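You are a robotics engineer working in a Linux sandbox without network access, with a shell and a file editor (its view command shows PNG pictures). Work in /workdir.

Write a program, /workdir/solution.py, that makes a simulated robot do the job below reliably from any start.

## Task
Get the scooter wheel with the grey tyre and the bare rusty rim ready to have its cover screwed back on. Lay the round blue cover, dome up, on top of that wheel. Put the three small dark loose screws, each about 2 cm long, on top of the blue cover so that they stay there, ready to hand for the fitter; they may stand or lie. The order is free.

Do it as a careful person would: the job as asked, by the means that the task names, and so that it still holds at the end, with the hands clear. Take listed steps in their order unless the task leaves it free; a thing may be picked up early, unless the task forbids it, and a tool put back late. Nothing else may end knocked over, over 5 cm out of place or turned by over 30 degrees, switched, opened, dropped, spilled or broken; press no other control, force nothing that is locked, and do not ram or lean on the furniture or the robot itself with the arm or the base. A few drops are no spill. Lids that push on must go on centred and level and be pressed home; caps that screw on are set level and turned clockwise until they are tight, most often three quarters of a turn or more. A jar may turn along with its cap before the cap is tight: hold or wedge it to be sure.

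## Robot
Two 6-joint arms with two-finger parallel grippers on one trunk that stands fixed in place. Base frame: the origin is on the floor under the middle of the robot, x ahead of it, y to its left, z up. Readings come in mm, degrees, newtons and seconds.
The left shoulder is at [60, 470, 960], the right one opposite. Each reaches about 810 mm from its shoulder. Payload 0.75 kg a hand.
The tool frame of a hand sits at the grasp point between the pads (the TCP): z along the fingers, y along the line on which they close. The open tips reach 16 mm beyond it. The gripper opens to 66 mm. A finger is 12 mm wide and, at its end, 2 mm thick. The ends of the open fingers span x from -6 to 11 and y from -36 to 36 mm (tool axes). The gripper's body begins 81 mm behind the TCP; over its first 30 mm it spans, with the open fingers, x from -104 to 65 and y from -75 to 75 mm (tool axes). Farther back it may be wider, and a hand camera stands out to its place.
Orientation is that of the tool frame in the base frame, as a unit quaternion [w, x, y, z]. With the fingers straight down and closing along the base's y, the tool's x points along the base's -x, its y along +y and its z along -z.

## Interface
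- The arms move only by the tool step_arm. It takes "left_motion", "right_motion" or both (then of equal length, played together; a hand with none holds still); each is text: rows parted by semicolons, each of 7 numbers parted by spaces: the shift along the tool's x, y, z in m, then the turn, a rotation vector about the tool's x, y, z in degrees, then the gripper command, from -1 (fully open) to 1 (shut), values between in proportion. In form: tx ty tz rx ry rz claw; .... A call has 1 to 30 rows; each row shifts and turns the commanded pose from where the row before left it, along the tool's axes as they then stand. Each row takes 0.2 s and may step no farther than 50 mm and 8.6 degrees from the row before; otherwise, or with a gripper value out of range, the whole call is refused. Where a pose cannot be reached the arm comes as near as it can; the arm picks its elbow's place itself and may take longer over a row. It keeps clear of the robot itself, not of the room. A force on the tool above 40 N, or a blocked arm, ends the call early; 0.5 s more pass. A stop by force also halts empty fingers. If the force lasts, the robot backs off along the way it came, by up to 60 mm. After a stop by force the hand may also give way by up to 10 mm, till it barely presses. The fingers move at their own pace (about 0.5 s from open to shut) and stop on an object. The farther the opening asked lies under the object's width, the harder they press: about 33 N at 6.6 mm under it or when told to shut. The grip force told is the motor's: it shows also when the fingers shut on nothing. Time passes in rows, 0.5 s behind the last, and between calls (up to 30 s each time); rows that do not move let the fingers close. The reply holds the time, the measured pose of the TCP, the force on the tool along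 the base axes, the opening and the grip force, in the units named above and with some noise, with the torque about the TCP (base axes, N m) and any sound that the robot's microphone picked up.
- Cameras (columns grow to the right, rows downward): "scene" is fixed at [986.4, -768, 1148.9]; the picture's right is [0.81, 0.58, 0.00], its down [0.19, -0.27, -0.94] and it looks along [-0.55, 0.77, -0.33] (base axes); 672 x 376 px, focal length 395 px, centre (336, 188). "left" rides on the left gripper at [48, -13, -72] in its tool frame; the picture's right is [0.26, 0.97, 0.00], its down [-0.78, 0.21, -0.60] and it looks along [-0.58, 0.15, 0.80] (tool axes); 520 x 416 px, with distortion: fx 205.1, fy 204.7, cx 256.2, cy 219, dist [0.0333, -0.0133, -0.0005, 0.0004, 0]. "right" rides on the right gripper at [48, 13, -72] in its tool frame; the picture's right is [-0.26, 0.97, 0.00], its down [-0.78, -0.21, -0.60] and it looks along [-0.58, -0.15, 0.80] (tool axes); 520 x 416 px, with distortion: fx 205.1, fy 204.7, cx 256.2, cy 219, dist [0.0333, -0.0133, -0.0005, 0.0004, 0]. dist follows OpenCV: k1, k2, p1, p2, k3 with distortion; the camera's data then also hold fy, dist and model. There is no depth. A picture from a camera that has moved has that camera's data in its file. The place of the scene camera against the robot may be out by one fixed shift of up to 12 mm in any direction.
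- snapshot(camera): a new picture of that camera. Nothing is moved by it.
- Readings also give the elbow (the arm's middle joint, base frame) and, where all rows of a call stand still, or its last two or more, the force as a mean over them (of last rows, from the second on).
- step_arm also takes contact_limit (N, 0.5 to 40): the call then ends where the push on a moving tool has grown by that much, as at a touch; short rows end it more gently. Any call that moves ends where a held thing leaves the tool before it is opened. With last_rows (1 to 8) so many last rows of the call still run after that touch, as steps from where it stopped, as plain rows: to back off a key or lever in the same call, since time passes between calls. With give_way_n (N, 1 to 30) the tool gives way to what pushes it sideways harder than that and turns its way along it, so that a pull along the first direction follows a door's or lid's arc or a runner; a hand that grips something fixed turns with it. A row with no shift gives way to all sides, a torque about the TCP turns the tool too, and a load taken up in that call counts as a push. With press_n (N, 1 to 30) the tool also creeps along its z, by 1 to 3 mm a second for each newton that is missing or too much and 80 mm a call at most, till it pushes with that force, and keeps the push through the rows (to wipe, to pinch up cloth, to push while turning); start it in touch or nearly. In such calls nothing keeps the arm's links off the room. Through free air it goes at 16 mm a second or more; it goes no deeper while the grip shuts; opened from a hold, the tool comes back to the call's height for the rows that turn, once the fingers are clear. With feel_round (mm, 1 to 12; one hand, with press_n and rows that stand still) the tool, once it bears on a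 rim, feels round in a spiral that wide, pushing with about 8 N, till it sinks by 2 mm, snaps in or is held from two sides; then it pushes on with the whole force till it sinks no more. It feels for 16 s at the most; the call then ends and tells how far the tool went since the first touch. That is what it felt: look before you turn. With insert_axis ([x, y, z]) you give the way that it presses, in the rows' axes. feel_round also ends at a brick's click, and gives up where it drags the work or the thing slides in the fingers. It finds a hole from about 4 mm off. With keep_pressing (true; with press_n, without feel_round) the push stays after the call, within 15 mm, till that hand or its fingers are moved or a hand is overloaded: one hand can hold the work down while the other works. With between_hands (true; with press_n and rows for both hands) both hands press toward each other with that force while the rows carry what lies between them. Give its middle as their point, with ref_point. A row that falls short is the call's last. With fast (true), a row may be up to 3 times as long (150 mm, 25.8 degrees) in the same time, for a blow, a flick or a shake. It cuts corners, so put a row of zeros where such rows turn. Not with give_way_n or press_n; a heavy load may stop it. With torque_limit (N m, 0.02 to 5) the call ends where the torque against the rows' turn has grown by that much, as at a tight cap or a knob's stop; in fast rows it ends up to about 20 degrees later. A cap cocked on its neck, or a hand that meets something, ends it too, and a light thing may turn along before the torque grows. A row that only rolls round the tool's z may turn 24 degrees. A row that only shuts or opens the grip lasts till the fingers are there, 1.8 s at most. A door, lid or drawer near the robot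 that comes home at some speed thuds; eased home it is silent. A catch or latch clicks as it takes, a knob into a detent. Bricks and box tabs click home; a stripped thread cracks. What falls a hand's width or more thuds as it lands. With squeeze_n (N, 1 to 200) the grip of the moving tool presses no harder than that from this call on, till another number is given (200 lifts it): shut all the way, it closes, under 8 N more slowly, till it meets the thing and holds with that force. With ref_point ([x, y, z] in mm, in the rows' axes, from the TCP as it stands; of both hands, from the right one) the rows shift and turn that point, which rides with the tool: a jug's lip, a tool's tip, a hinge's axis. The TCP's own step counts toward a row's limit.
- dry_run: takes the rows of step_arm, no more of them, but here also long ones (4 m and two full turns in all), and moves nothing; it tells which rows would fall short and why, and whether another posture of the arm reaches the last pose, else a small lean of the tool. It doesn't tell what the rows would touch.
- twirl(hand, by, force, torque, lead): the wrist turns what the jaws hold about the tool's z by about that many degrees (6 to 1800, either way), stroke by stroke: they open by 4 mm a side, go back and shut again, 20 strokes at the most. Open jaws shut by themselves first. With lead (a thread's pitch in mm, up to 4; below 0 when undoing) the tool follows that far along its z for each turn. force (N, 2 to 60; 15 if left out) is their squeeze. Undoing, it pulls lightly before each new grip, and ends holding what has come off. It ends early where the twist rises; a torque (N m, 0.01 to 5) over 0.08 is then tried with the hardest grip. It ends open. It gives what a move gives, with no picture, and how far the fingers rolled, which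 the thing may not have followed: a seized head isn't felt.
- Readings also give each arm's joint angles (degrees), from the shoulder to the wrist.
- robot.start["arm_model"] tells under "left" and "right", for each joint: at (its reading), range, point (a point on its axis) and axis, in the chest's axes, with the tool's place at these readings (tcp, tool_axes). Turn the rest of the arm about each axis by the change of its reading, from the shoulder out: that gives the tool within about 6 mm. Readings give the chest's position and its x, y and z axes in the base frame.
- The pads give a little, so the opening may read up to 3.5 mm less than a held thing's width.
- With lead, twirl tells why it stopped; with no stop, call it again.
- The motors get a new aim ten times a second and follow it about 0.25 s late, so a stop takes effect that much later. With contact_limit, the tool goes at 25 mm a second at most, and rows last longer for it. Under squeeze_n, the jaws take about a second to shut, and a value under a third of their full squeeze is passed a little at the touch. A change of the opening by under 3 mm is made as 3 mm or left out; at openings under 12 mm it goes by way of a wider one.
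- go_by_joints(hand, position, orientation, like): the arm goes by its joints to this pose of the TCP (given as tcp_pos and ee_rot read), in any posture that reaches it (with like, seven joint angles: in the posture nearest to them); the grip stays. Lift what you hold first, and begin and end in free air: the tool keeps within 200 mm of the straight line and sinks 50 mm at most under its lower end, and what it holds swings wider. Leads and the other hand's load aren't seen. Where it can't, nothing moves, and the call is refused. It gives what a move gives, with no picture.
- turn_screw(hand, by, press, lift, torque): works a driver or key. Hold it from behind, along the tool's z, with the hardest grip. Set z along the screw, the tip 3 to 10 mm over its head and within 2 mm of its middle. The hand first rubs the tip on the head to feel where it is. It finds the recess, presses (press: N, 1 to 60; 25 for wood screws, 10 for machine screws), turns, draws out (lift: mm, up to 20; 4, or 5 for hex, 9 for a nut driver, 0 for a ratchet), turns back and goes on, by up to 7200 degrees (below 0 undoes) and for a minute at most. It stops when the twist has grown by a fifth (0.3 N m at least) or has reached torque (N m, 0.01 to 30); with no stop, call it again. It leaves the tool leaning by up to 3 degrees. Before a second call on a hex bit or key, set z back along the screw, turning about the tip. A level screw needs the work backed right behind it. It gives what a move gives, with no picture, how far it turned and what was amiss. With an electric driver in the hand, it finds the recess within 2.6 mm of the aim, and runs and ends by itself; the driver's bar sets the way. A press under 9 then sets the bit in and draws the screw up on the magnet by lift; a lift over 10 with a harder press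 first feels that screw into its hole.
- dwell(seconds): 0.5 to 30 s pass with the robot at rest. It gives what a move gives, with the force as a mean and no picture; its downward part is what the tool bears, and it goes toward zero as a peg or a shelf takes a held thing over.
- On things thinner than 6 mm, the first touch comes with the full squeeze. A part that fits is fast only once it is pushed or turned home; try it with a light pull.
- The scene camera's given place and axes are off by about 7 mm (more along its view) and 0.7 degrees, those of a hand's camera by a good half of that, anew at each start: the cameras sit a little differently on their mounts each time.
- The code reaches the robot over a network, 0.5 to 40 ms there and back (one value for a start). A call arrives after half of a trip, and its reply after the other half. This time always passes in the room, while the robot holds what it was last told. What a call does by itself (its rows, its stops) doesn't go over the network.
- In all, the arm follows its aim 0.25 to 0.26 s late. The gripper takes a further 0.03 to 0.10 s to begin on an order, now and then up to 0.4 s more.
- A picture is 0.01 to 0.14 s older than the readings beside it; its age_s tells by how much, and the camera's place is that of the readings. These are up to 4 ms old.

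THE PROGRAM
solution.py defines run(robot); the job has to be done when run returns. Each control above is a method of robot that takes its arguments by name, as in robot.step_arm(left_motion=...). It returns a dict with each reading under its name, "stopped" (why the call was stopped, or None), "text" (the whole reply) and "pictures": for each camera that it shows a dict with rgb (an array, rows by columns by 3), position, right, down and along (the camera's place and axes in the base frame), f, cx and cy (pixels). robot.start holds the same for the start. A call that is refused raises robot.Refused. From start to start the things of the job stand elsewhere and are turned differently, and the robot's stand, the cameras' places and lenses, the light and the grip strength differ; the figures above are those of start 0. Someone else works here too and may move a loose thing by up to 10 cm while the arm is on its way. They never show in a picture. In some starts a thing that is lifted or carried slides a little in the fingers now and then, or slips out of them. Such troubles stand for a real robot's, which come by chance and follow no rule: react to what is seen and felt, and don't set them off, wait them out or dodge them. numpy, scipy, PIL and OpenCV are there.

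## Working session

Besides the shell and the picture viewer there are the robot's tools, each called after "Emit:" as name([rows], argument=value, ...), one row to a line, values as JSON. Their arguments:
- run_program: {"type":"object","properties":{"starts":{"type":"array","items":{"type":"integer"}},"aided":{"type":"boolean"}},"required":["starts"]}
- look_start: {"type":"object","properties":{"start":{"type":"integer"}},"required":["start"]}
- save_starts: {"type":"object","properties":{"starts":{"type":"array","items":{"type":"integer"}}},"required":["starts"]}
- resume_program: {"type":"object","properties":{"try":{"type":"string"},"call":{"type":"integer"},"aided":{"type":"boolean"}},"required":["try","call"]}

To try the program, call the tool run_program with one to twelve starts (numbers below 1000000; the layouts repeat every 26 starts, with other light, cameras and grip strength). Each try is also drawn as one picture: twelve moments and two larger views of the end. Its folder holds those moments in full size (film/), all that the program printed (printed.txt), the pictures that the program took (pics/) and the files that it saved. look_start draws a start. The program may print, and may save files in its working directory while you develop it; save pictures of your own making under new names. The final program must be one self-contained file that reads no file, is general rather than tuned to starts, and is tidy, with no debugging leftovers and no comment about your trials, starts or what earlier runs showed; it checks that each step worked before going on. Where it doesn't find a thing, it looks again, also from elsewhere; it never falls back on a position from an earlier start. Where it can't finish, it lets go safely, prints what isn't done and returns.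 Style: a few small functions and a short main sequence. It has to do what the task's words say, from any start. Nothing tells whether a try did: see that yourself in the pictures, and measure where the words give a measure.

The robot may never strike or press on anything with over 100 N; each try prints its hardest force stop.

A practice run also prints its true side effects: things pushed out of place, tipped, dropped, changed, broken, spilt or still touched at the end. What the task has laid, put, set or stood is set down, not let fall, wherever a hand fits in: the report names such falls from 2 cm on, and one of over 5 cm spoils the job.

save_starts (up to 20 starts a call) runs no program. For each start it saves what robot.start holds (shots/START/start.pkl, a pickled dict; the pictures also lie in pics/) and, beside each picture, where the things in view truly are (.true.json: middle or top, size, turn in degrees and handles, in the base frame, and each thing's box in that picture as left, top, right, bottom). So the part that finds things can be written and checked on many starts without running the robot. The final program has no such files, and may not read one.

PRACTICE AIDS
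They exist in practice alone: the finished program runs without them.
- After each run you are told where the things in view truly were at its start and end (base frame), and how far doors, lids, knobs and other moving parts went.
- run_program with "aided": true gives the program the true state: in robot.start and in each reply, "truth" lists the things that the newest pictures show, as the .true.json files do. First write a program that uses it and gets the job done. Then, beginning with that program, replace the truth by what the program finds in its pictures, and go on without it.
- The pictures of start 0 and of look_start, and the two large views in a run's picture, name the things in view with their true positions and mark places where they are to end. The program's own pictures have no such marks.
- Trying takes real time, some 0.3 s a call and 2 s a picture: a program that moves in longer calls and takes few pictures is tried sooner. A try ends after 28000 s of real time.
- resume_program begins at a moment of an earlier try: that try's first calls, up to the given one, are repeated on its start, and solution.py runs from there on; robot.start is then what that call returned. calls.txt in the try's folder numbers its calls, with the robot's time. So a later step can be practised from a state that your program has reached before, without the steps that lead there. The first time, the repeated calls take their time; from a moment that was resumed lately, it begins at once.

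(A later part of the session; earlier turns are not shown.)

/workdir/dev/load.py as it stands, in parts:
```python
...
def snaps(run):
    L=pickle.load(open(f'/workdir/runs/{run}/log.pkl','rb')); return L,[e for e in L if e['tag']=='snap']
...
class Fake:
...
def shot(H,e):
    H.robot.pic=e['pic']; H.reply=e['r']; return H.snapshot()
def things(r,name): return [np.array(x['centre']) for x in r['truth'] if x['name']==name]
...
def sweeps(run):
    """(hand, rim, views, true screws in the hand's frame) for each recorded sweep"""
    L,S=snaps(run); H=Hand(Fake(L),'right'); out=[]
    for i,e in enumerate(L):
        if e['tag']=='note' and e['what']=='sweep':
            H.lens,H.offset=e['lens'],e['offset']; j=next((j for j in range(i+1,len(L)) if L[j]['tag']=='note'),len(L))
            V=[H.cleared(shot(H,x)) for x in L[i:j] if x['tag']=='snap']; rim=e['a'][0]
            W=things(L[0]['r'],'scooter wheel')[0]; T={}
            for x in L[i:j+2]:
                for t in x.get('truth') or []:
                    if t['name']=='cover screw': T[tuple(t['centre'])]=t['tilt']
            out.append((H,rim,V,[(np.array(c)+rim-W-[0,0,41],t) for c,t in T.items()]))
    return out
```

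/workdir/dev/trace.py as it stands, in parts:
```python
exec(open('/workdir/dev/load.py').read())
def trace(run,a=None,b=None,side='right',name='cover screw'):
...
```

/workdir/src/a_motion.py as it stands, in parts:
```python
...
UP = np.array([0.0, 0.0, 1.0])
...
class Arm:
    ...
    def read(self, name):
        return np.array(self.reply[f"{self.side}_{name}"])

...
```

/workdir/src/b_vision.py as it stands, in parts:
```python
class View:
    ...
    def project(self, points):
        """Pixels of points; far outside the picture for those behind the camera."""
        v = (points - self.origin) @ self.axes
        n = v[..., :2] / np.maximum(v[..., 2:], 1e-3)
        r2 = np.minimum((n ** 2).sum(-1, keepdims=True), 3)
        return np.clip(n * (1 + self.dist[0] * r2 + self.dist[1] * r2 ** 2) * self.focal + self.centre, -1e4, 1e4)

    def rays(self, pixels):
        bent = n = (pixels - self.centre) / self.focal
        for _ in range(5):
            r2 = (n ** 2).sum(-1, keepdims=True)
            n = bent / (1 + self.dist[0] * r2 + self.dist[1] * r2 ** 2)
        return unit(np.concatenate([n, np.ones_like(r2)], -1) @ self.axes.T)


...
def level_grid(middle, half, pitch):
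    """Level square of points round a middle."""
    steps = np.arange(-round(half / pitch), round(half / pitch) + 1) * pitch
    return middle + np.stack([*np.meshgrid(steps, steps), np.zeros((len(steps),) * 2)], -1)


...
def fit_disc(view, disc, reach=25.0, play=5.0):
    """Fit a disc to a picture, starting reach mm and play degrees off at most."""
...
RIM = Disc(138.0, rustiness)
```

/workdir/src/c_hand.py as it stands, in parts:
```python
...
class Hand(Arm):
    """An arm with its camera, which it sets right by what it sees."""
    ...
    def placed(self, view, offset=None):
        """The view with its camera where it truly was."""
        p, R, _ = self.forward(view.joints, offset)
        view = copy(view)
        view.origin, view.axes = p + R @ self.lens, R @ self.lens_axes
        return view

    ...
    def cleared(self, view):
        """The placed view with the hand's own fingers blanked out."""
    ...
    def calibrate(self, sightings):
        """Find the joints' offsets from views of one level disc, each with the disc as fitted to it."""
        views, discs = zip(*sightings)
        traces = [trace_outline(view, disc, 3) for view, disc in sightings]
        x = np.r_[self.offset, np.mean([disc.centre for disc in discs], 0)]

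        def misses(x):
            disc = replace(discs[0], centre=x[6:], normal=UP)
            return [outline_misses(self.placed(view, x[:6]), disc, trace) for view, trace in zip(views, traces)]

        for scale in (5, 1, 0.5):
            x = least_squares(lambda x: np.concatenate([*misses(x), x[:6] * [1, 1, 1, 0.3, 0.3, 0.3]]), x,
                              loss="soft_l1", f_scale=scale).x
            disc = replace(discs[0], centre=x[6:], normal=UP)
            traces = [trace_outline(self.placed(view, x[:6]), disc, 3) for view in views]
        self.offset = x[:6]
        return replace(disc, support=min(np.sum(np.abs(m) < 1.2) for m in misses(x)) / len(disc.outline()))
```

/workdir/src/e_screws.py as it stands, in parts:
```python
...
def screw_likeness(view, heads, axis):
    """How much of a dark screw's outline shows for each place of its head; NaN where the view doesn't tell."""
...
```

View /workdir/dev/z.png

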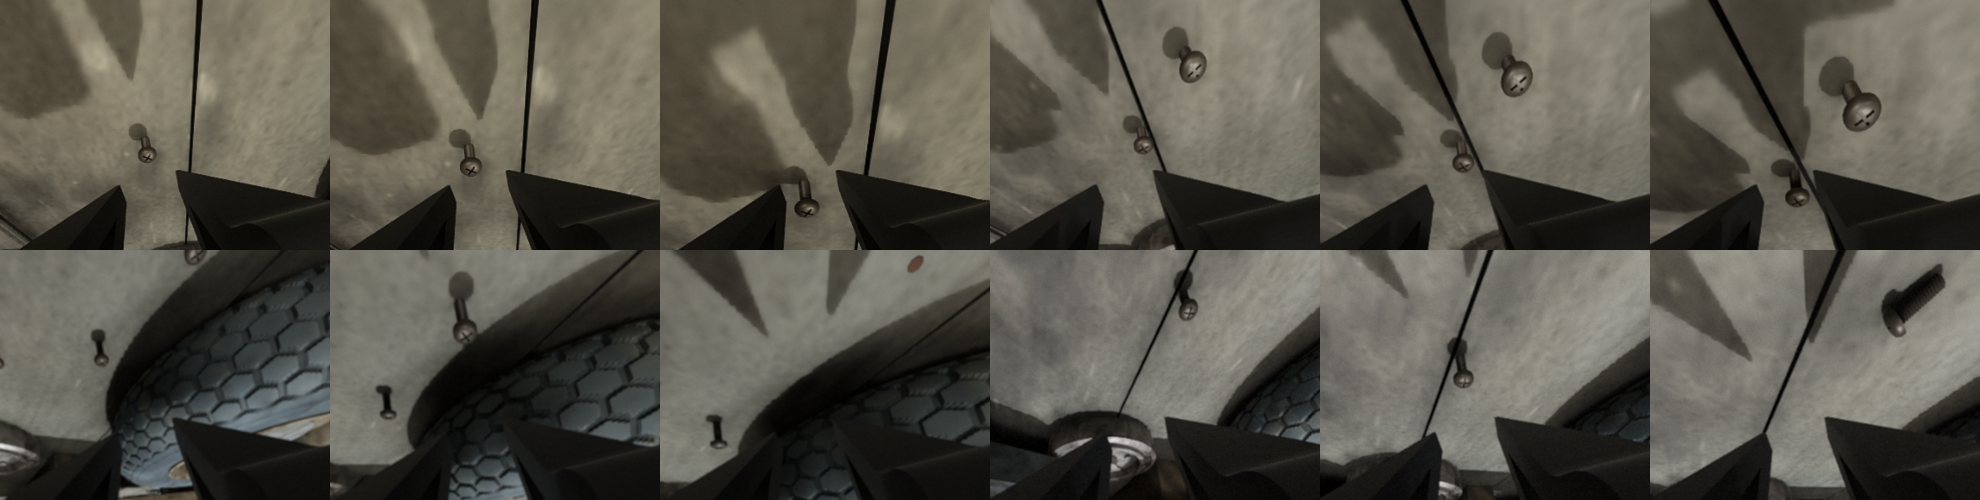

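```bash
cd /workdir; cat > dev/t13.py <<'E'
exec(open('/workdir/dev/load.py').read())
# pixel observations of true screws in sweep and hover views
OBS={}
for run in [f'011_start{s}' for s in (1,2,3,4,6,8,9,10)]:
    L,S=snaps(run); H=Hand(Fake(L),'right'); N=next(e for e in L if e['tag']=='note'); H.lens,H.offset=N['lens'],N['offset']
    shift=N['a'][0]-things(L[0]['r'],'scooter wheel')[0]-[0,0,41]; obs=[]
    for e in S[3:]:
        if e['hand']!='right': continue
        v=H.cleared(shot(H,e))
        for t in e.get('truth') or []:
            if t['name']!='cover screw' or t['tilt']>5 or t['centre'][2]>732: continue
            h=np.array(t['centre'])+[0,0,7]; G=level_grid(h+shift,14,.5); s=np.nan_to_num(screw_likeness(v,G,-UP))
            if s.max()>.8: obs.append((v.joints,v.project(G.reshape(-1,3)[s.argmax()]),h))
    OBS[run]=obs
pickle.dump(OBS,open('dev/obs.pkl','wb')); print({k:len(v) for k,v in OBS.items()})
E
python3 dev/t13.py; cat > dev/t14.py <<'E'
src=open('/workdir/dev/load.py').read(); exec(src)
OBS=pickle.load(open('dev/obs.pkl','rb'))
code=open('src/c_hand.py').read()
for pri in ([1,1,1,.3,.3,.3],[5,5,5,.3,.3,.3],[20,20,20,.5,.5,.5],[20,20,20,2,1,1],[20,5,5,2,2,2],None):
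    exec(code.replace('[1, 1, 1, 0.3, 0.3, 0.3]',str(pri or [5,5,5,.3,.3,.3]))); out=[]
    for run,obs in OBS.items():
        L,S=snaps(run); H=Hand(Fake(L),'right'); N=next(e for e in L if e['tag']=='note'); H.lens=N['lens']
        W=things(L[0]['r'],'scooter wheel')[0]+[0,0,41]
        V=[H.cleared(shot(H,e)) for e in S[:3]]; rim=H.calibrate([(v,fit_disc(v,replace(RIM,centre=W,normal=UP),40)) for v in V]); v=V[0]
        def res(x):
            o=[]
            for q,uv,h in obs:
                v.joints=q; w=H.placed(v,x[3:9] if len(x)>3 else None); r=w.rays(uv); d=h+x[:3]-w.origin; o.append(d-r*(d@r))
            return np.concatenate(o+[x[3:]*.3])
        r=least_squares(res,np.r_[rim.centre-W,H.offset] if pri is None else rim.centre-W,loss='soft_l1')
        out.append(np.sqrt((r.fun[:3*len(obs)]**2).mean()*3))
        if pri is None: print(run,H.offset,r.x[3:],r.x[:3],rim.centre-W)
        elif pri[0]>=5: out.append(r.x[2]-(rim.centre-W)[2])
    print(pri,np.array(out))
E
python3 dev/t14.py
```

```text
{'011_start1': 46, '011_start2': 45, '011_start3': 65, '011_start4': 36, '011_start6': 33, '011_start8': 51, '011_start9': 46, '011_start10': 27}
[1, 1, 1, 0.3, 0.3, 0.3] [ 2.6  3.5  2.3  2.5  5.9  3.3  3.3  3.3]
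[5, 5, 5, 0.3, 0.3, 0.3] [ 1.7 -5.4  3.4 -5.4  1.7 -5.3  1.9 -4.5  4.6 -4.   3.1 -5.   3.1 -0.6  2.6 -0.2]
[20, 20, 20, 0.5, 0.5, 0.5] [ 1.2 -4.5  3.4 -5.7  1.1 -4.3  1.7 -4.5  4.  -2.6  2.9 -4.9  2.8 -1.   2.7 -0.6]
[20, 20, 20, 2, 1, 1] [ 1.2 -4.5  3.4 -5.7  1.1 -4.3  1.7 -4.5  4.  -2.6  2.9 -4.9  2.8 -0.9  2.7 -0.6]
[20, 5, 5, 2, 2, 2] [ 1.3 -5.   3.4 -5.4  1.5 -4.8  1.8 -4.3  4.2 -2.9  3.  -4.9  3.  -0.6  2.7 -0.5]
011_start1 [-0.   0.6  0.7 -1.2 -1.5 -2.8] [ 0.3  0.8 -0.2 -1.4 -1.  -2.8] [ 7.3 -1.9 -8.4] [ 7.1 -1.2 -6.4]
011_start2 [-0.  -0.   0.4  3.1 -1.   2. ] [-0.7 -0.8 -0.1  2.4  0.2  2.6] [-0.1 -1.1  5.5] [-9.2  6.6  1. ]
011_start3 [-0.   0.6  0.6  2.  -1.7 -2.9] [-0.7  0.6 -0.1  1.9 -1.  -3.3] [  3.9   2.  -10.1] [ -3.1   8.9 -10.2]
011_start4 [-0.   0.1  0.2  2.8 -0.7  1.1] [-0.6  0.3 -0.8  2.6  0.7  0.8] [-2.8  5.5  3.2] [-10.9   8.4   4.2]
011_start6 [-0.   0.5  0.7 -3.8 -1.5  1.1] [ 1.1 -1.5  1.3 -3.5 -0.4  1.7] [-6.6 -3.1  9. ] [  4.4 -15.2   0.3]
011_start8 [-0.   0.9  0.2  0.6 -4.1 -1.1] [ 0.1  0.5 -0.9  0.6 -2.9 -0.9] [14.7  6.2 -1.1] [ 9.9  3.8 -6.5]
011_start9 [-0.  -0.   0.6  2.6 -1.2 -5.6] [-0.6 -2.  -0.2  2.3 -0.4 -4.8] [  7.1   0.   17.2] [-8.  -0.4  0.2]
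011_start10 [-0.  -0.2  0.  -0.8  0.5 -3.1] [ 0.9 -1.2 -1.  -1.   0.9 -2.9] [-1.2  6.7 19.5] [ -8.2 -10.4   6.1]
None [ 1.   2.6  0.7  0.6  2.9  2.6  2.3  2.3]
```

```bash
cd /workdir; ls; ls src dev runs; wc -l src/*.py dev/*.py; cat src/a_motion.py
```

```text
dev
pics
runs
shots
solution.py
src
start0
dev:
ba.py
ba_004_start0_left.pkl
ba_004_start0_right.pkl
ba_004_start3_left.pkl
ba_004_start3_right.pkl
ba_004_start5_left.pkl
ba_004_start5_right.pkl
e1.py
e2.py
e3.py
e4.py
e5.py
e6.py
e7.py
kin.py
lib.py
load.py
ls.py
m.py
obs.pkl
scene0.png
scene1.png
scene2.png
spy.py
t1.py
t10.py
t11.py
t12.py
t13.py
t14.py
t2.py
t3.py
t4.py
t5.py
t6.py
t7.py
t8.py
t9.py
trace.py
view.py
z.png
z1.png

runs:
003_start0
004_start0
004_start3
004_start5
005_start7
006_start7
007_start0
008_start0
009_start0
010_start1
010_start2
010_start3
011_start1
011_start10
011_start2
011_start3
011_start4
011_start6
011_start8
011_start9

src:
a_motion.py
b_vision.py
c_hand.py
d_cover.py
e_screws.py
  190 src/a_motion.py
  116 src/b_vision.py
   89 src/c_hand.py
   89 src/d_cover.py
  167 src/e_screws.py
   63 dev/ba.py
   27 dev/e1.py
   23 dev/e2.py
   19 dev/e3.py
   42 dev/e4.py
   35 dev/e5.py
   29 dev/e6.py
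   29 dev/e7.py
   37 dev/kin.py
   46 dev/lib.py
   33 dev/load.py
    7 dev/ls.py
   19 dev/m.py
   31 dev/spy.py
   22 dev/t1.py
   10 dev/t10.py
   13 dev/t11.py
   11 dev/t12.py
   15 dev/t13.py
   19 dev/t14.py
   12 dev/t2.py
   15 dev/t3.py
    7 dev/t4.py
   17 dev/t5.py
    9 dev/t6.py
   34 dev/t7.py
   16 dev/t8.py
   17 dev/t9.py
   12 dev/trace.py
   27 dev/view.py
 1347 total
from copy import copy
from dataclasses import dataclass, replace

import cv2
import numpy as np
from scipy.optimize import least_squares, minimize
from scipy.spatial.transform import Rotation

UP = np.array([0.0, 0.0, 1.0])
DOWNWARD = [0, 0, 90, 0, 60, 0]  # joint angles of a posture with the fingers down
SIDEWAYS = [0, 20, 130, -50, -60, 90]  # and of one with the fingers level, one over the other


class Trouble(Exception):
    """A step could not be done."""


def unit(v):
    return v / np.linalg.norm(v, axis=-1, keepdims=True)


def turn(vector):
    """Rotation matrix of a rotation vector in degrees."""
    return Rotation.from_rotvec(vector, degrees=True).as_matrix()


def turn_vector(matrix):
    return Rotation.from_matrix(matrix).as_rotvec(degrees=True)


def heading(yaw):
    return np.array([np.cos(np.radians(yaw)), np.sin(np.radians(yaw)), 0.0])


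def yaw_of(v):
    return np.degrees(np.arctan2(v[1], v[0]))


def attitude(yaw, lean=0.0, roll=0.0):
    """Tool axes with the fingers leaning from straight down toward the heading yaw."""
    return turn([0, 0, yaw]) @ turn([0, -lean, 0]) @ np.diag([-1.0, 1.0, -1.0]) @ turn([0, 0, roll])


class Arm:
    """One arm: its kinematics, and moves that make up for the friction in its joints."""

    JOINTS = [0, 1, 3, 4, 5, 6]
    # Degrees by which each joint stands beyond its command when it rises and when it falls.
    LAG = np.array([[-0.12, 0.3, 0.0, -0.1, -0.15, -0.1], [0.14, 2.2, 0.6, 0.1, 0.3, 0.1]])

    def __init__(self, robot, side):
        self.robot, self.side, self.reply = robot, side, robot.start
        model, chest = robot.start["arm_model"][side], np.array(robot.start["chest position"])
        self.rest, self.limits, points, axes = (np.array(model[k])[self.JOINTS] for k in ("at", "range", "point", "axis"))
        self.points, self.axes, self.shoulder = points + chest, unit(axes), points[1] + chest
        self.tool = np.array(model["tcp"]) + chest, Rotation.from_matrix(np.transpose(model["tool_axes"])).as_matrix()
        self.lag, self.opening, self.aim = self.LAG.copy(), 66.0, self.rest - self.LAG.mean(0)
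        self.offset = np.zeros(6)  # true joint angles less their readings

    def read(self, name):
        return np.array(self.reply[f"{self.side}_{name}"])

    def forward(self, q, offset=None):
        """Place and axes of the tool at the joint readings q, and their Jacobian."""
        angles = q - self.rest + (self.offset if offset is None else offset)
        R, t, axes, points = np.eye(3), np.zeros(3), [], []
        for axis, point, Q in zip(self.axes, self.points, turn(self.axes * angles[:, None])):
            axes.append(R @ axis)
            points.append(R @ point + t)
            t, R = t + R @ (point - Q @ point), R @ Q
        p = R @ self.tool[0] + t
        return p, R @ self.tool[1], np.vstack([np.radians(np.cross(axes, p - points)).T, np.transpose(axes)])

    def inverse(self, p, R, seed, offset=None):
        """Joint readings near seed for a pose, and whether they reach it."""
        q = np.array(seed, float)
        for _ in range(60):
            here, axes, jacobian = self.forward(q, offset)
            miss = np.r_[p - here, turn_vector(R @ axes.T)]
            if np.abs(miss[:3]).max() < 0.02 and np.abs(miss[3:]).max() < 0.1:
                return q, True
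            step = np.linalg.solve(jacobian.T @ jacobian + 0.003 * np.eye(6), jacobian.T @ miss)
            q = np.clip(q + step * min(1, 15 / (np.abs(step).max() + 1e-9)), self.limits[:, 0] + 3, self.limits[:, 1] - 3)
        return q, np.abs(miss[:3]).max() < 0.3 and np.abs(miss[3:]).max() < 1

    def solve(self, p, R, seed):
        q, reached = self.inverse(p, R, seed)
        if not reached:
            raise Trouble(f"the {self.side} hand cannot reach {p.round()}")
        return q

    def reaches(self, p, R):
        """Whether a pose is in reach, with the wrist well bent."""
        q, reached = self.inverse(p, R, DOWNWARD)
        return reached and abs(q[4]) > 14

    def joints(self):
        axes = Rotation.from_quat(np.roll(self.read("ee_rot"), -1)).as_matrix()
        return self.inverse(self.read("tcp_pos"), axes, self.read("joint angles")[self.JOINTS], 0)[0]

    def pose(self):
        return self.forward(self.joints())[:2]

    def send(self, aims, **options):
        """Command the joint angles, one set a row; False if the robot stopped early."""
        for first in range(0, len(aims), 30):
            poses = [self.forward(q, 0) for q in [self.aim, *aims[first:first + 30]]]
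            rows = [[*(axes.T @ (p - was) / 1000), *turn_vector(axes.T @ R), 1 - self.opening / 33]
                    for (was, axes, _), (p, R, _) in zip(poses, poses[1:])]
            motion = ";".join(" ".join(f"{v:.6f}" for v in row) for row in rows)
            self.reply = self.robot.step_arm(**{self.side + "_motion": motion}, **options)
            self.aim = self.joints() if self.reply["stopped"] else aims[first:first + 30][-1]
            if self.reply["stopped"]:
                return False
        return True

    def follow(self, poses, learn=True, **options):
        """Lead the tool through closely spaced poses, each joint commanded ahead by its lag."""
        q = turned = self.joints()
        lag, way, aims = q - self.aim, np.full(6, -1), []
        for p, R in poses:
            q = self.solve(p, R, q)
            moving = np.abs(q - turned) > 0.06
            way, turned = np.where(moving, q < turned, way), np.where(moving, q, turned)
            lag = np.where(way >= 0, self.lag[way, range(6)], lag)
            aims.append(q - lag)
        if not self.send(aims + aims[-1:], **options):
            return False
        now = self.joints()
        for j in np.flatnonzero((way >= 0) & learn):
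            nominal = self.LAG[way[j], j]
            self.lag[way[j], j] = np.clip(lag[j] + 0.6 * (now[j] - q[j]), nominal - 1.5, nominal + 1.5)
        return True

    def move(self, p, R=None, pace=20.0, **options):
        """Straight move, by at most pace mm a row."""
        here, axes = self.pose()
        swing = np.zeros(3) if R is None else turn_vector(axes.T @ R)
        count = int(np.ceil(max(np.linalg.norm(p - here) / pace, np.linalg.norm(swing) / min(4, pace / 3), 1)))
        shares = np.arange(1, count + 1) / count
        shares = np.r_[shares[:-1], 1 - 0.4 / count, 1 - 0.1 / count, 1] if count > 1 else shares
        return self.follow([(here + s * (p - here), axes @ turn(s * swing)) for s in shares], **options)

    def settle(self, p, R, within=1.0, pace=20.0):
        """Move, and correct until the tool is within that many mm."""
        for _ in range(8):
            self.move(p, R, pace)
            if np.linalg.norm(self.pose()[0] - p) < within:
                break

    def nudge(self, shift, rows):
        """Shift the command itself evenly, so that joints which are under way go on without a jerk."""
        p, R, _ = self.forward(self.aim)
        step = self.solve(p + shift, R, self.aim) - self.aim
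        self.send([self.aim + step * min(1, k / rows) for k in range(1, rows + 2)])

    def sink(self, p, R):
        """Come down the last few mm to p, without turning back."""
        self.move(p + UP, R, pace=2, learn=False)
        for _ in range(4):
            if self.pose()[0][2] < p[2] + 1:
                break
            self.nudge(np.clip(p - self.pose()[0], -3, 3) * [0.5, 0.5, 1], 2)

    def touch_down(self, p, R):
        """Sink toward p and on until something holds the tool up; then take the load off again."""
        self.move(p + 5 * UP, R, pace=2, learn=False)
        free, lag = self.pose()[0], self.joints() - self.aim
        for depth in range(4, 29, 4):
            self.nudge(-4 * UP, 3)
            if self.pose()[0][2] > free[2] - depth + 4.5 and self.pose()[0][2] < p[2] + 6:
                break
        self.send([(self.aim + self.joints() - lag) / 2, self.joints() - lag])
        return depth

    def jump(self, p, R, seed):
        """Go through free air by the joints, into the posture nearest to seed."""
        aim = self.solve(p, R, seed) - self.lag.mean(0)
        p, R, _ = self.forward(aim, 0)
        self.reply = self.robot.go_by_joints(hand=self.side, position=p.tolist(), like=np.insert(aim, 2, 0).tolist(),
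                                             orientation=np.roll(Rotation.from_matrix(R).as_quat(), 1).tolist())
        self.aim = self.joints() if self.reply["stopped"] else aim

    def grip(self, opening, rows=4, **options):
        """Set the fingers to an opening in mm; returns the opening that they come to."""
        self.opening = opening
        self.send([self.aim] * rows, **options)
        return float(self.read("finger_gap"))
```

```bash
cd /workdir; cat src/b_vision.py src/c_hand.py
```

```text
class View:
    """A picture with the place and axes of its camera."""

    def __init__(self, picture):
        self.rgb = picture["rgb"].astype(np.float32)
        self.origin = np.array(picture["position"], float)
        self.axes = Rotation.from_matrix(np.transpose([picture[k] for k in ("right", "down", "along")])).as_matrix()
        self.focal = np.array([picture["f"], picture.get("fy", picture["f"])])
        self.centre = np.array([picture["cx"], picture["cy"]])
        self.dist = np.array(picture.get("dist", np.zeros(5)), float)

    def project(self, points):
        """Pixels of points; far outside the picture for those behind the camera."""
        v = (points - self.origin) @ self.axes
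        n = v[..., :2] / np.maximum(v[..., 2:], 1e-3)
        r2 = np.minimum((n ** 2).sum(-1, keepdims=True), 3)
        return np.clip(n * (1 + self.dist[0] * r2 + self.dist[1] * r2 ** 2) * self.focal + self.centre, -1e4, 1e4)

    def rays(self, pixels):
        bent = n = (pixels - self.centre) / self.focal
        for _ in range(5):
            r2 = (n ** 2).sum(-1, keepdims=True)
            n = bent / (1 + self.dist[0] * r2 + self.dist[1] * r2 ** 2)
        return unit(np.concatenate([n, np.ones_like(r2)], -1) @ self.axes.T)


def sample(image, pixels):
    """Values of an image at a grid of pixels; NaN outside it."""
    return cv2.remap(image, pixels.astype(np.float32), None, cv2.INTER_LINEAR, borderValue=(np.nan,) * 3)


def level_grid(middle, half, pitch):
    """Level square of points round a middle."""
    steps = np.arange(-round(half / pitch), round(half / pitch) + 1) * pitch
    return middle + np.stack([*np.meshgrid(steps, steps), np.zeros((len(steps),) * 2)], -1)


def blueness(rgb):
    return np.clip((rgb[..., 2] - rgb[..., 0]) / 150, 0, 1)


def rustiness(rgb):
    return np.clip(4 * (rgb[..., 0] - rgb[..., 2]) / (rgb[..., 0] + rgb[..., 2] + 40), -1, 1)


@dataclass
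class Disc:
    """A round thing, seen by its outline: shade is greater inside the outline than outside."""

    radius: float
    shade: object
    centre: np.ndarray = None
    normal: np.ndarray = None
    support: float = 0.0

    def outline(self, count=120):
        a = unit(np.cross([0, 1, 0], self.normal))
        angles = np.linspace(0, 2 * np.pi, count, endpoint=False)[:, None]
        return self.centre + self.radius * (np.cos(angles) * a + np.sin(angles) * np.cross(self.normal, a))

    def tilt(self):
        return np.degrees(np.arccos(self.normal[2]))


def search_disc(view, disc, middle=np.array([550.0, 0.0, 0.0]), half=750):
    """The level place where a picture is most like the disc."""
    shade, best = disc.shade(view.rgb), (-np.inf, None)
    r = np.linalg.norm(level_grid(0, disc.radius + 36, 6), axis=-1) - disc.radius
    inside, outside = (r < -4) & (r > -30), (r > 4) & (r < 36)
    kernel = inside / inside.sum() - outside / outside.sum()
    for z in range(720, 960, 12):
        grid = level_grid(middle * [1, 1, 0] + z * UP, half, 6)
        score = cv2.filter2D(np.nan_to_num(sample(shade, view.project(grid))), -1, kernel)
        best = max(best, (score.max(), grid.reshape(-1, 3)[score.argmax()]), key=lambda b: b[0])
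    return replace(disc, centre=best[1], normal=UP)


def trace_outline(view, disc, reach):
    """Where the shade falls off within reach mm of the disc's outline: numbers of its points, pixels and normals."""
    points = disc.outline()
    pixels = view.project(points)
    along = unit(np.roll(pixels, -1, 0) - np.roll(pixels, 1, 0) + 1e-9)
    out = along[:, ::-1] * [1, -1] * np.sign((view.origin - disc.centre) @ disc.normal) * -1
    half = np.clip(reach * view.focal[0] / np.linalg.norm(points - view.origin, axis=1), 2.5, 40)[:, None]
    steps = np.arange(-42, 42.1, 0.5)
    profile = sample(disc.shade(view.rgb), pixels[:, None] + steps[:, None] * out[:, None])
    fall = np.nan_to_num(np.roll(profile, 3, 1) - np.roll(profile, -3, 1)) * (np.abs(steps) <= half)
    weight = np.maximum(fall - 0.6 * fall.max(1, keepdims=True), 0) * (np.abs(steps - steps[fall.argmax(1), None]) < 2.6)
    good = np.flatnonzero(fall.max(1) > 0.22)
    shift = (weight[good] @ steps / weight[good].sum(1))[:, None]
    return good, pixels[good] + shift * out[good], out[good]


def outline_misses(view, disc, trace):
    numbers, pixels, normals = trace
    return ((view.project(disc.outline()[numbers]) - pixels) * normals).sum(1)


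def fit_disc(view, disc, reach=25.0, play=5.0):
    """Fit a disc to a picture, starting reach mm and play degrees off at most."""
    def shifted(x):
        return replace(disc, centre=disc.centre + x[:3], normal=turn([x[3], x[4], 0]) @ disc.normal)

    x = np.zeros(5)
    for share in (1, 0.6, 0.3, 0.15, 0.1):
        trace = trace_outline(view, shifted(x), reach * share)
        x = least_squares(lambda x: np.r_[outline_misses(view, shifted(x), trace), x[:3] / (2 * reach), x[3:] / play],
                          x, loss="cauchy", f_scale=max(0.5, 3 * share)).x
    misses = outline_misses(view, shifted(x), trace)
    return replace(shifted(x), support=np.sum(np.abs(misses) < 1.0) / len(disc.outline()))


COVER = Disc(133.5, blueness)
RIM = Disc(138.0, rustiness)


def finger_edges(gap, length):
    """The outlines of both fingers in the tool frame, from the tips back by length: finger, corner, point."""
    tip = np.array([[4.87, gap / 2 + 2.6, 16], [4.87, gap / 2, 16], [-4.6, gap / 2, 16]])
    finger = np.vstack([tip[0] + length * np.array([0.19, 0.47, -1]), tip, tip[2] + length * np.array([-0.17, 0, -1])])
    return np.array([finger * [1, -1, 1], finger])


class Hand(Arm):
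    """An arm with its camera, which it sets right by what it sees."""

    def __init__(self, robot, side):
        super().__init__(robot, side)
        p, R = self.pose()
        view = View(robot.start["pictures"][side])
        self.given_lens, self.lens_axes = (view.origin - p) @ R, R.T @ view.axes
        self.lens = self.given_lens

    def snapshot(self):
        view = View(self.robot.snapshot(camera=self.side)["pictures"][self.side])
        R = view.axes @ self.lens_axes.T
        view.joints = self.inverse(view.origin - R @ self.given_lens, R, self.joints(), 0)[0]
        view.gap = float(self.read("finger_gap"))
        return view

    def placed(self, view, offset=None):
        """The view with its camera where it truly was."""
        p, R, _ = self.forward(view.joints, offset)
        view = copy(view)
        view.origin, view.axes = p + R @ self.lens, R @ self.lens_axes
        return view

    def in_tool(self, view):
        view = copy(view)
        view.origin, view.axes = self.lens, self.lens_axes
        return view

    def cleared(self, view):
        """The placed view with the hand's own fingers blanked out."""
        hidden = np.zeros(view.rgb.shape[:2], np.uint8)
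        for finger in finger_edges(view.gap, 55):
            cv2.fillConvexPoly(hidden, cv2.convexHull(self.in_tool(view).project(finger).round().astype(np.int32)), 1)
        view = self.placed(view)
        view.rgb = np.where(cv2.dilate(hidden, np.ones((5, 5)))[..., None] > 0, np.float32(np.nan), view.rgb)
        return view

    def look(self):
        return self.cleared(self.snapshot())

    def find_lens(self, views):
        """Find the camera's place on its mount from where the open fingertips show."""
        corners, view = finger_edges(views[0].gap, 18), self.in_tool(views[0])
        first, step = corners[:, [0, 2, 3]], (corners[:, [1, 3, 4]] - corners[:, [0, 2, 3]])
        points = (first + np.linspace(0.12, 0.88, 10)[:, None, None, None] * step).reshape(10, -1, 3)
        along = (unit(step) * [[[1]], [[-1]]]).reshape(-1, 3)
        grey = cv2.GaussianBlur(np.sqrt(np.mean([v.rgb for v in views], (0, 3))) / 4, (0, 0), 1)

        def contrast(shifts, width):
            moved = points - shifts.reshape(-1, 1, 1, 3)
            pixels = view.project(moved)
            out = width * unit(view.project(moved + along) - pixels)[..., ::-1] * [1, -1]
            outside, inside = (sample(grey, (pixels + s * out).reshape(len(moved), -1, 2)) for s in (1, -1))
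            return np.tanh(np.nan_to_num(outside - inside)).mean(1)

        shifts = np.stack(np.meshgrid(*[np.arange(-14, 14.1, 1.4)] * 3), -1).reshape(-1, 3)
        best = shifts[contrast(shifts, 3).argmax()]
        for scale in (0.15, 0.03):
            best = (best + scale * shifts)[contrast(best + scale * shifts, 1.2).argmax()]
        self.lens = self.lens + best
        return contrast(best, 1.2)[0]

    def calibrate(self, sightings):
        """Find the joints' offsets from views of one level disc, each with the disc as fitted to it."""
        views, discs = zip(*sightings)
        traces = [trace_outline(view, disc, 3) for view, disc in sightings]
        x = np.r_[self.offset, np.mean([disc.centre for disc in discs], 0)]

        def misses(x):
            disc = replace(discs[0], centre=x[6:], normal=UP)
            return [outline_misses(self.placed(view, x[:6]), disc, trace) for view, trace in zip(views, traces)]

        for scale in (5, 1, 0.5):
            x = least_squares(lambda x: np.concatenate([*misses(x), x[:6] * [1, 1, 1, 0.3, 0.3, 0.3]]), x,
                              loss="soft_l1", f_scale=scale).x
            disc = replace(discs[0], centre=x[6:], normal=UP)
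            traces = [trace_outline(self.placed(view, x[:6]), disc, 3) for view in views]
        self.offset = x[:6]
        return replace(disc, support=min(np.sum(np.abs(m) < 1.2) for m in misses(x)) / len(disc.outline()))
```

```bash
cd /workdir; cat src/d_cover.py src/e_screws.py
```

```text
PINCH = 116.0  # distance of the grasp point from the cover's middle


def locate(hand, disc, view=None, least=0.4):
    """Fit a disc near its last place, or else wherever the hand's camera sees it; None if it isn't seen."""
    view = view or hand.look()
    found = fit_disc(view, disc)
    if found.support < least + 0.15:
        other = fit_disc(view, search_disc(view, disc, disc.centre, 300))
        found = max(found, other, key=lambda d: d.support)
    return found if found.support >= least else None


def survey(hand, disc, poses, lens=True):
    """Look at a level disc from these poses, and set the hand right by it."""
    views = []
    for shift, R in poses:
        hand.move(disc.centre + shift, R)
        views.append(hand.snapshot())
    if lens:
        log("lens", hand.find_lens(views), hand.lens - hand.given_lens)
    views = [hand.cleared(view) for view in views]
    fits = [locate(hand, disc, view) for view in views]
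    disc = hand.calibrate([(view, fit) for view, fit in zip(views, fits) if fit])
    log("offset", hand.offset, disc.centre, disc.support, [f and int(f.support * 100) for f in fits])
    return disc


def level(yaw, dip=0.0):
    """Tool axes with one finger over the other, pointing dip degrees below the heading yaw."""
    return attitude(yaw, 90 - dip, -90)


def survey_wheel(right, rim):
    yaw = yaw_of(rim.centre - right.shoulder)
    ahead = heading(yaw)
    poses = [(230 * UP - 200 * ahead, attitude(yaw, 20)), (140 * UP - 100 * ahead, attitude(yaw, 32)),
             (190 * UP - 140 * ahead, attitude(yaw, 30))]
    right.jump(rim.centre + poses[0][0], poses[0][1], DOWNWARD)
    return survey(right, rim, poses)


def take_cover(left, cover):
    poses = [([-90, 40, 180], attitude(-22, 5)), ([-130, 90, 180], attitude(-35, 20))]
    left.jump(cover.centre + poses[0][0], poses[0][1], DOWNWARD)
    cover = survey(left, cover, poses)
    ahead, R = heading(-47), level(-47, -6)
    left.move(cover.centre - 190 * ahead + 180 * UP)
    left.jump(cover.centre - 190 * ahead + 140 * UP, level(-47), SIDEWAYS)
    cover = survey(left, cover, [(140 * UP - 190 * ahead, level(-47, 10)), (90 * UP - 230 * ahead, level(-47)),
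                                 (50 * UP - 175 * ahead, R)], lens=False)
    left.move(cover.centre - 170 * ahead, R)
    left.settle(cover.centre - PINCH * ahead + 3 * UP, R, 1.5, pace=10)
    left.grip(12)
    log("gap", left.grip(0, 6))
    left.move(left.pose()[0] + 45 * UP, pace=8, learn=False)
    log("lifted", left.read("finger_gap"), truth="wheel cover")


def lay_cover(left, right, rim):
    yaw = yaw_of(rim.centre - left.shoulder) + 18
    ahead = heading(yaw)
    left.move((rim.centre - PINCH * ahead) * [1, 1, 0] + left.pose()[0][2] * UP, level(yaw, -6), pace=12)
    held = locate(right, replace(COVER, centre=left.pose()[0] + PINCH * ahead, normal=UP))
    log("carried", left.read("finger_gap"), held and held.support, truth="wheel cover")
    slant = turn(18 * np.cross(UP, ahead))
    for above in (20, 3):
        goal = replace(held, centre=rim.centre + above * UP + (COVER.radius + 4) * ahead - COVER.radius * slant @ ahead, normal=slant @ UP)
        (p, R), swing = left.pose(), turn(np.degrees(np.cross(held.normal, goal.normal)))
        left.settle(goal.centre + swing @ (p - held.centre), swing @ R, pace=10)
        held = locate(right, goal)
        log("held", held.centre - goal.centre, round(held.tilt(), 1), left.read("finger_gap"), truth="wheel cover")
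    p, R = left.pose()
    dip, tip = np.degrees(np.arcsin(-R[2, 2])), p + 16 * R[:, 2]
    edge = held.centre - COVER.radius * unit(ahead - held.normal * (ahead @ held.normal))
    shift = rim.centre - (COVER.radius - 4) * ahead + 30 * UP - edge
    edge = tip - 33 * R[:, 2]
    for share in (0.15, 0.35, 0.6, 1):
        R, left.opening = level(yaw, dip + share * (43 - dip)), min(66, 4 + 110 * share)
        left.move(edge + share * shift + 17 * R[:, 2] - left.opening / 2 * R[:, 1], R, pace=6)
    for _ in range(4):
        left.move(left.pose()[0] - 14 * ahead, R, pace=4)
    left.move(left.pose()[0] + 160 * UP, R)
    laid = locate(right, replace(COVER, centre=rim.centre, normal=UP))
    log("laid", laid.centre - rim.centre, laid.tilt(), laid.support, truth="wheel cover")
    left.jump(left.shoulder + [300, 0, 120], attitude(0), DOWNWARD)
    return laid


WHEEL_HEIGHT = 88.0  # of the rim over the bench
DOME_HEIGHT = 18.0  # of the laid cover's top over the rim
# The ways in which a screw can rest: the height of its head, and the direction from head to tip.
STANDING = [(17.0, -UP)]
LYING = [(6.0, unit(heading(yaw) - 0.2 * UP)) for yaw in range(0, 360, 15)]


@dataclass
class Screw:
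    head: np.ndarray
    height: float
    axis: np.ndarray
    likeness: float


def screw_outline(origin, heads, axis):
    """Outlines of screws as seen from origin: points, outward normals, and which of the points show."""
    sight = unit(heads - origin)[:, None]
    side = unit(np.cross(sight, axis) + 1e-9)
    along, cos = np.cross(side, sight), np.abs(sight @ axis)[..., None]
    sin = np.sqrt(1.000001 - cos ** 2)
    depth, length = np.hypot(6 * cos, 2.6 * sin), 17 * sin + 2.7 * cos
    angle, place = np.radians(np.arange(10, 360, 20))[:, None], np.repeat(np.linspace(5, 16, 5), 2)[:, None]
    edge, x, y = np.tile([1, -1], 5)[:, None] * side, np.sin(angle) * side, np.cos(angle) * along
    points = np.concatenate([6 * x + depth * y, place * axis + 2.7 * edge, 17 * axis + 2.7 * cos * along], 1)
    shown = np.concatenate([(np.cos(angle) < 0.85) | (length < depth), place * sin > depth, length > depth + 1], 1)
    return heads[:, None] + points, np.concatenate([unit(depth * x + 6 * y), edge, along], 1), shown[..., 0]


def screw_likeness(view, heads, axis):
    """How much of a dark screw's outline shows for each place of its head; NaN where the view doesn't tell."""
    grey = cv2.GaussianBlur(np.log(view.rgb.mean(-1) + 8), (0, 0), 0.7)
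    places, likeness = heads.reshape(-1, 3), np.full(heads.shape[:-1], np.nan)
    distance = np.linalg.norm(places - view.origin, axis=1)
    in_view = np.flatnonzero(np.isfinite(sample(grey, view.project(heads.reshape(len(heads), -1, 3)))).ravel() & (distance < 320))
    for first in range(0, len(in_view), 5000):
        some = in_view[first:first + 5000]
        points, normals, shown = screw_outline(view.origin, places[some], axis)
        normals *= 0.4 + distance[some, None, None] / 300
        outside, inside = (sample(grey, view.project(points + k * normals)) for k in (1.3, -0.7))
        edges = np.tanh((outside - inside) / 0.15)
        seen = shown & np.isfinite(edges)
        mean = np.where(seen, edges, 0).sum(1) / np.maximum(seen.sum(1), 1)
        likeness.flat[some] = np.where(seen.sum(1) > 0.7 * shown.sum(1), mean, np.nan)
    return likeness


def find_screws(views, floor, half, postures):
    """Likely screws on a level square round the point floor, the likeliest first."""
    grid, maps = level_grid(floor, half, 1.5), []
    for height, axis in postures:
        each = np.array([screw_likeness(view, grid + height * UP, axis) for view in views], np.float32)
        total = sum(cv2.dilate(np.nan_to_num(one), np.ones((3, 3))) * np.isfinite(one) for one in each)
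        maps.append(total / np.maximum(np.isfinite(each).sum(0) + 0.3, 2))
    best, screws = cv2.blur(np.max(maps, 0), (2, 2)), []
    while best.max() > 0.4 and len(screws) < 12:
        at = np.unravel_index(best.argmax(), best.shape)
        height, axis = postures[np.argmax([one[at] for one in maps])]
        screws.append(Screw(grid[at] + height * UP, height, axis, best[at]))
        best[np.linalg.norm(grid - grid[at], axis=-1) < 15] = 0
    return screws


def pinpoint(views, screw, reach):
    """The screw where it best fits close views, up to reach (x, y, z) from where it was thought to be."""
    for box, pitch, swing in ((np.array(reach), 1.0, 12), (np.minimum(reach, 1.2), 0.3, 5)):
        heads = screw.head + np.stack(np.meshgrid(*[np.arange(-half, half + 0.01, pitch) for half in box]), -1)
        fits = []
        for axis in [turn(k * swing * UP) @ screw.axis for k in ((0, -1, 1) if screw.height < 10 else (0,))]:
            likeness = np.mean([np.nan_to_num(screw_likeness(view, heads, axis), nan=0.3) for view in views], 0)
            fits.append(Screw(heads.reshape(-1, 3)[likeness.argmax()], screw.height, axis, likeness.max()))
        screw = max(fits, key=lambda fit: fit.likeness)
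    return screw


def clearance(p, R, rim, others):
    """Room between the half-open gripper and the tyre, the robot's own beam and other screws."""
    fingers = [finger_edges(26, length)[:, [0, 4]].reshape(-1, 3) for length in (0, 8, 16, 30, 50, 75)]
    body = [[x, y, z] for x in (-104, -20, 65) for y in (-75, -38, 0, 38, 75) for z in (-81, -111)]
    points = p + np.vstack([*fingers, body]) @ R.T
    off = points - (rim.centre - 41 * UP)
    tyre = np.hypot(np.linalg.norm(off[:, :2], axis=1) - 170, np.maximum(off[:, 2], 0)) - 49
    screws = [np.linalg.norm(points - other.head, axis=1).min() - 8 for other in others]
    return min(tyre.min(), points[:, 0].min() - 215, *screws)


def choose_grasp(right, screw, spot, rim, others):
    """The hand's heading and lean that reach both the screw and its spot on the cover, with the most room."""
    natural, options = yaw_of(screw.head - right.shoulder), []
    for lean in range(20, 45, 4):
        if not right.reaches(spot + 90 * UP, attitude(yaw_of(spot - right.shoulder), lean - 3)):
            continue
        for yaw in natural + np.arange(-90, 91, 10):
            R = attitude(yaw, lean)
            room = min(clearance(screw.head - 8 * R[:, 2], R, rim, others), 15)
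            options.append((room - abs(yaw - natural) / 15 - lean / 8 - 40 * abs(R[:, 1] @ screw.axis), yaw, lean))
    for _, yaw, lean in sorted(options, reverse=True):
        shifts = (0 * UP, 20 * heading(natural), 55 * UP, 140 * UP + 20 * heading(natural))
        if all(right.reaches(screw.head + shift, attitude(yaw, lean)) for shift in shifts):
            return yaw, lean
    raise Trouble("a screw is out of reach")


def pick_screw(right, screw, yaw, lean, rim):
    """Take a screw by its head; returns where it bears on the ground, in the tool frame, or None if it isn't had."""
    R, travel = attitude(yaw, lean), (rim.centre[2] + 80) * UP
    right.opening, views = 26, []
    right.move(screw.head * [1, 1, 0] + travel, R)
    for shift in (40 * R[:, 1] + 100 * UP, -40 * R[:, 1] + 100 * UP, 55 * UP):
        right.move(screw.head + shift - 10 * heading(yaw), R)
        views.append(right.look())
    rough = screw
    screw = pinpoint(views, screw, (9, 9, 6))
    log("  pinpoint", screw.head - rough.head, screw.likeness, truth=screw.head)
    if screw.likeness < 0.55:
        return None
    grasp = (8 if screw.height > 10 else 10.5) * R[:, 2]
    right.settle(screw.head - grasp + 25 * UP, R, 2, pace=10)
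    rough = screw
    screw = pinpoint([right.look()], screw, (4, 4, 0))
    if screw.likeness < 0.4:
        return None
    right.settle(screw.head - grasp + 6 * UP, R, 1.2, pace=6)
    right.sink(screw.head - grasp, R)
    right.look()
    foot = (screw.head - screw.height * UP - right.pose()[0]) @ R
    log("  grip", screw.head - rough.head, screw.likeness, right.pose()[0] - screw.head + grasp, right.grip(0, 6), truth=screw.head)
    right.move(right.pose()[0] + 25 * UP, R, pace=6)
    right.move(right.pose()[0] * [1, 1, 0] + travel, R)
    return foot if 3 < right.read("finger_gap") < 16 else None


def set_screw(right, foot, spot, lean):
    """Lower the held screw until the cover bears it, and let go."""
    yaw = yaw_of(spot - right.shoulder)
    R = attitude(yaw, lean)
    goal = spot - R @ foot
    right.move(goal + 45 * UP, R)
    right.settle(goal + 12 * UP, R, 1.5, pace=8)
    if right.read("finger_gap") < 3:
        return
    right.look()
    depth = right.touch_down(goal, R)
    log("  down", depth, right.pose()[0] - goal, right.read("finger_gap"), truth=spot)
    right.grip(13.5, 3)
    right.grip(20, 3)
    log("  open", right.pose()[0] - goal, truth=spot)
    right.move(right.pose()[0] + 25 * UP, R, pace=5)
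    right.move(right.pose()[0] + 30 * UP, R)
    right.look()
    log("  left", truth=spot)


def sweep(right, rim, y):
    """Views from above of a strip of the bench beside the wheel."""
    views, right.opening = [], 66
    for x in np.linspace(-190, 170, 9):
        p = rim.centre + [x, y, 60]
        lean = next((lean for lean in range(0, 40, 5) if right.reaches(p + [15, 0, 0], attitude(10, lean))), None)
        if lean is not None:
            if not views:
                right.move(p + 40 * UP, attitude(10, lean))
            right.move(p, attitude(10, lean))
            views.append(right.look())
    return views
```

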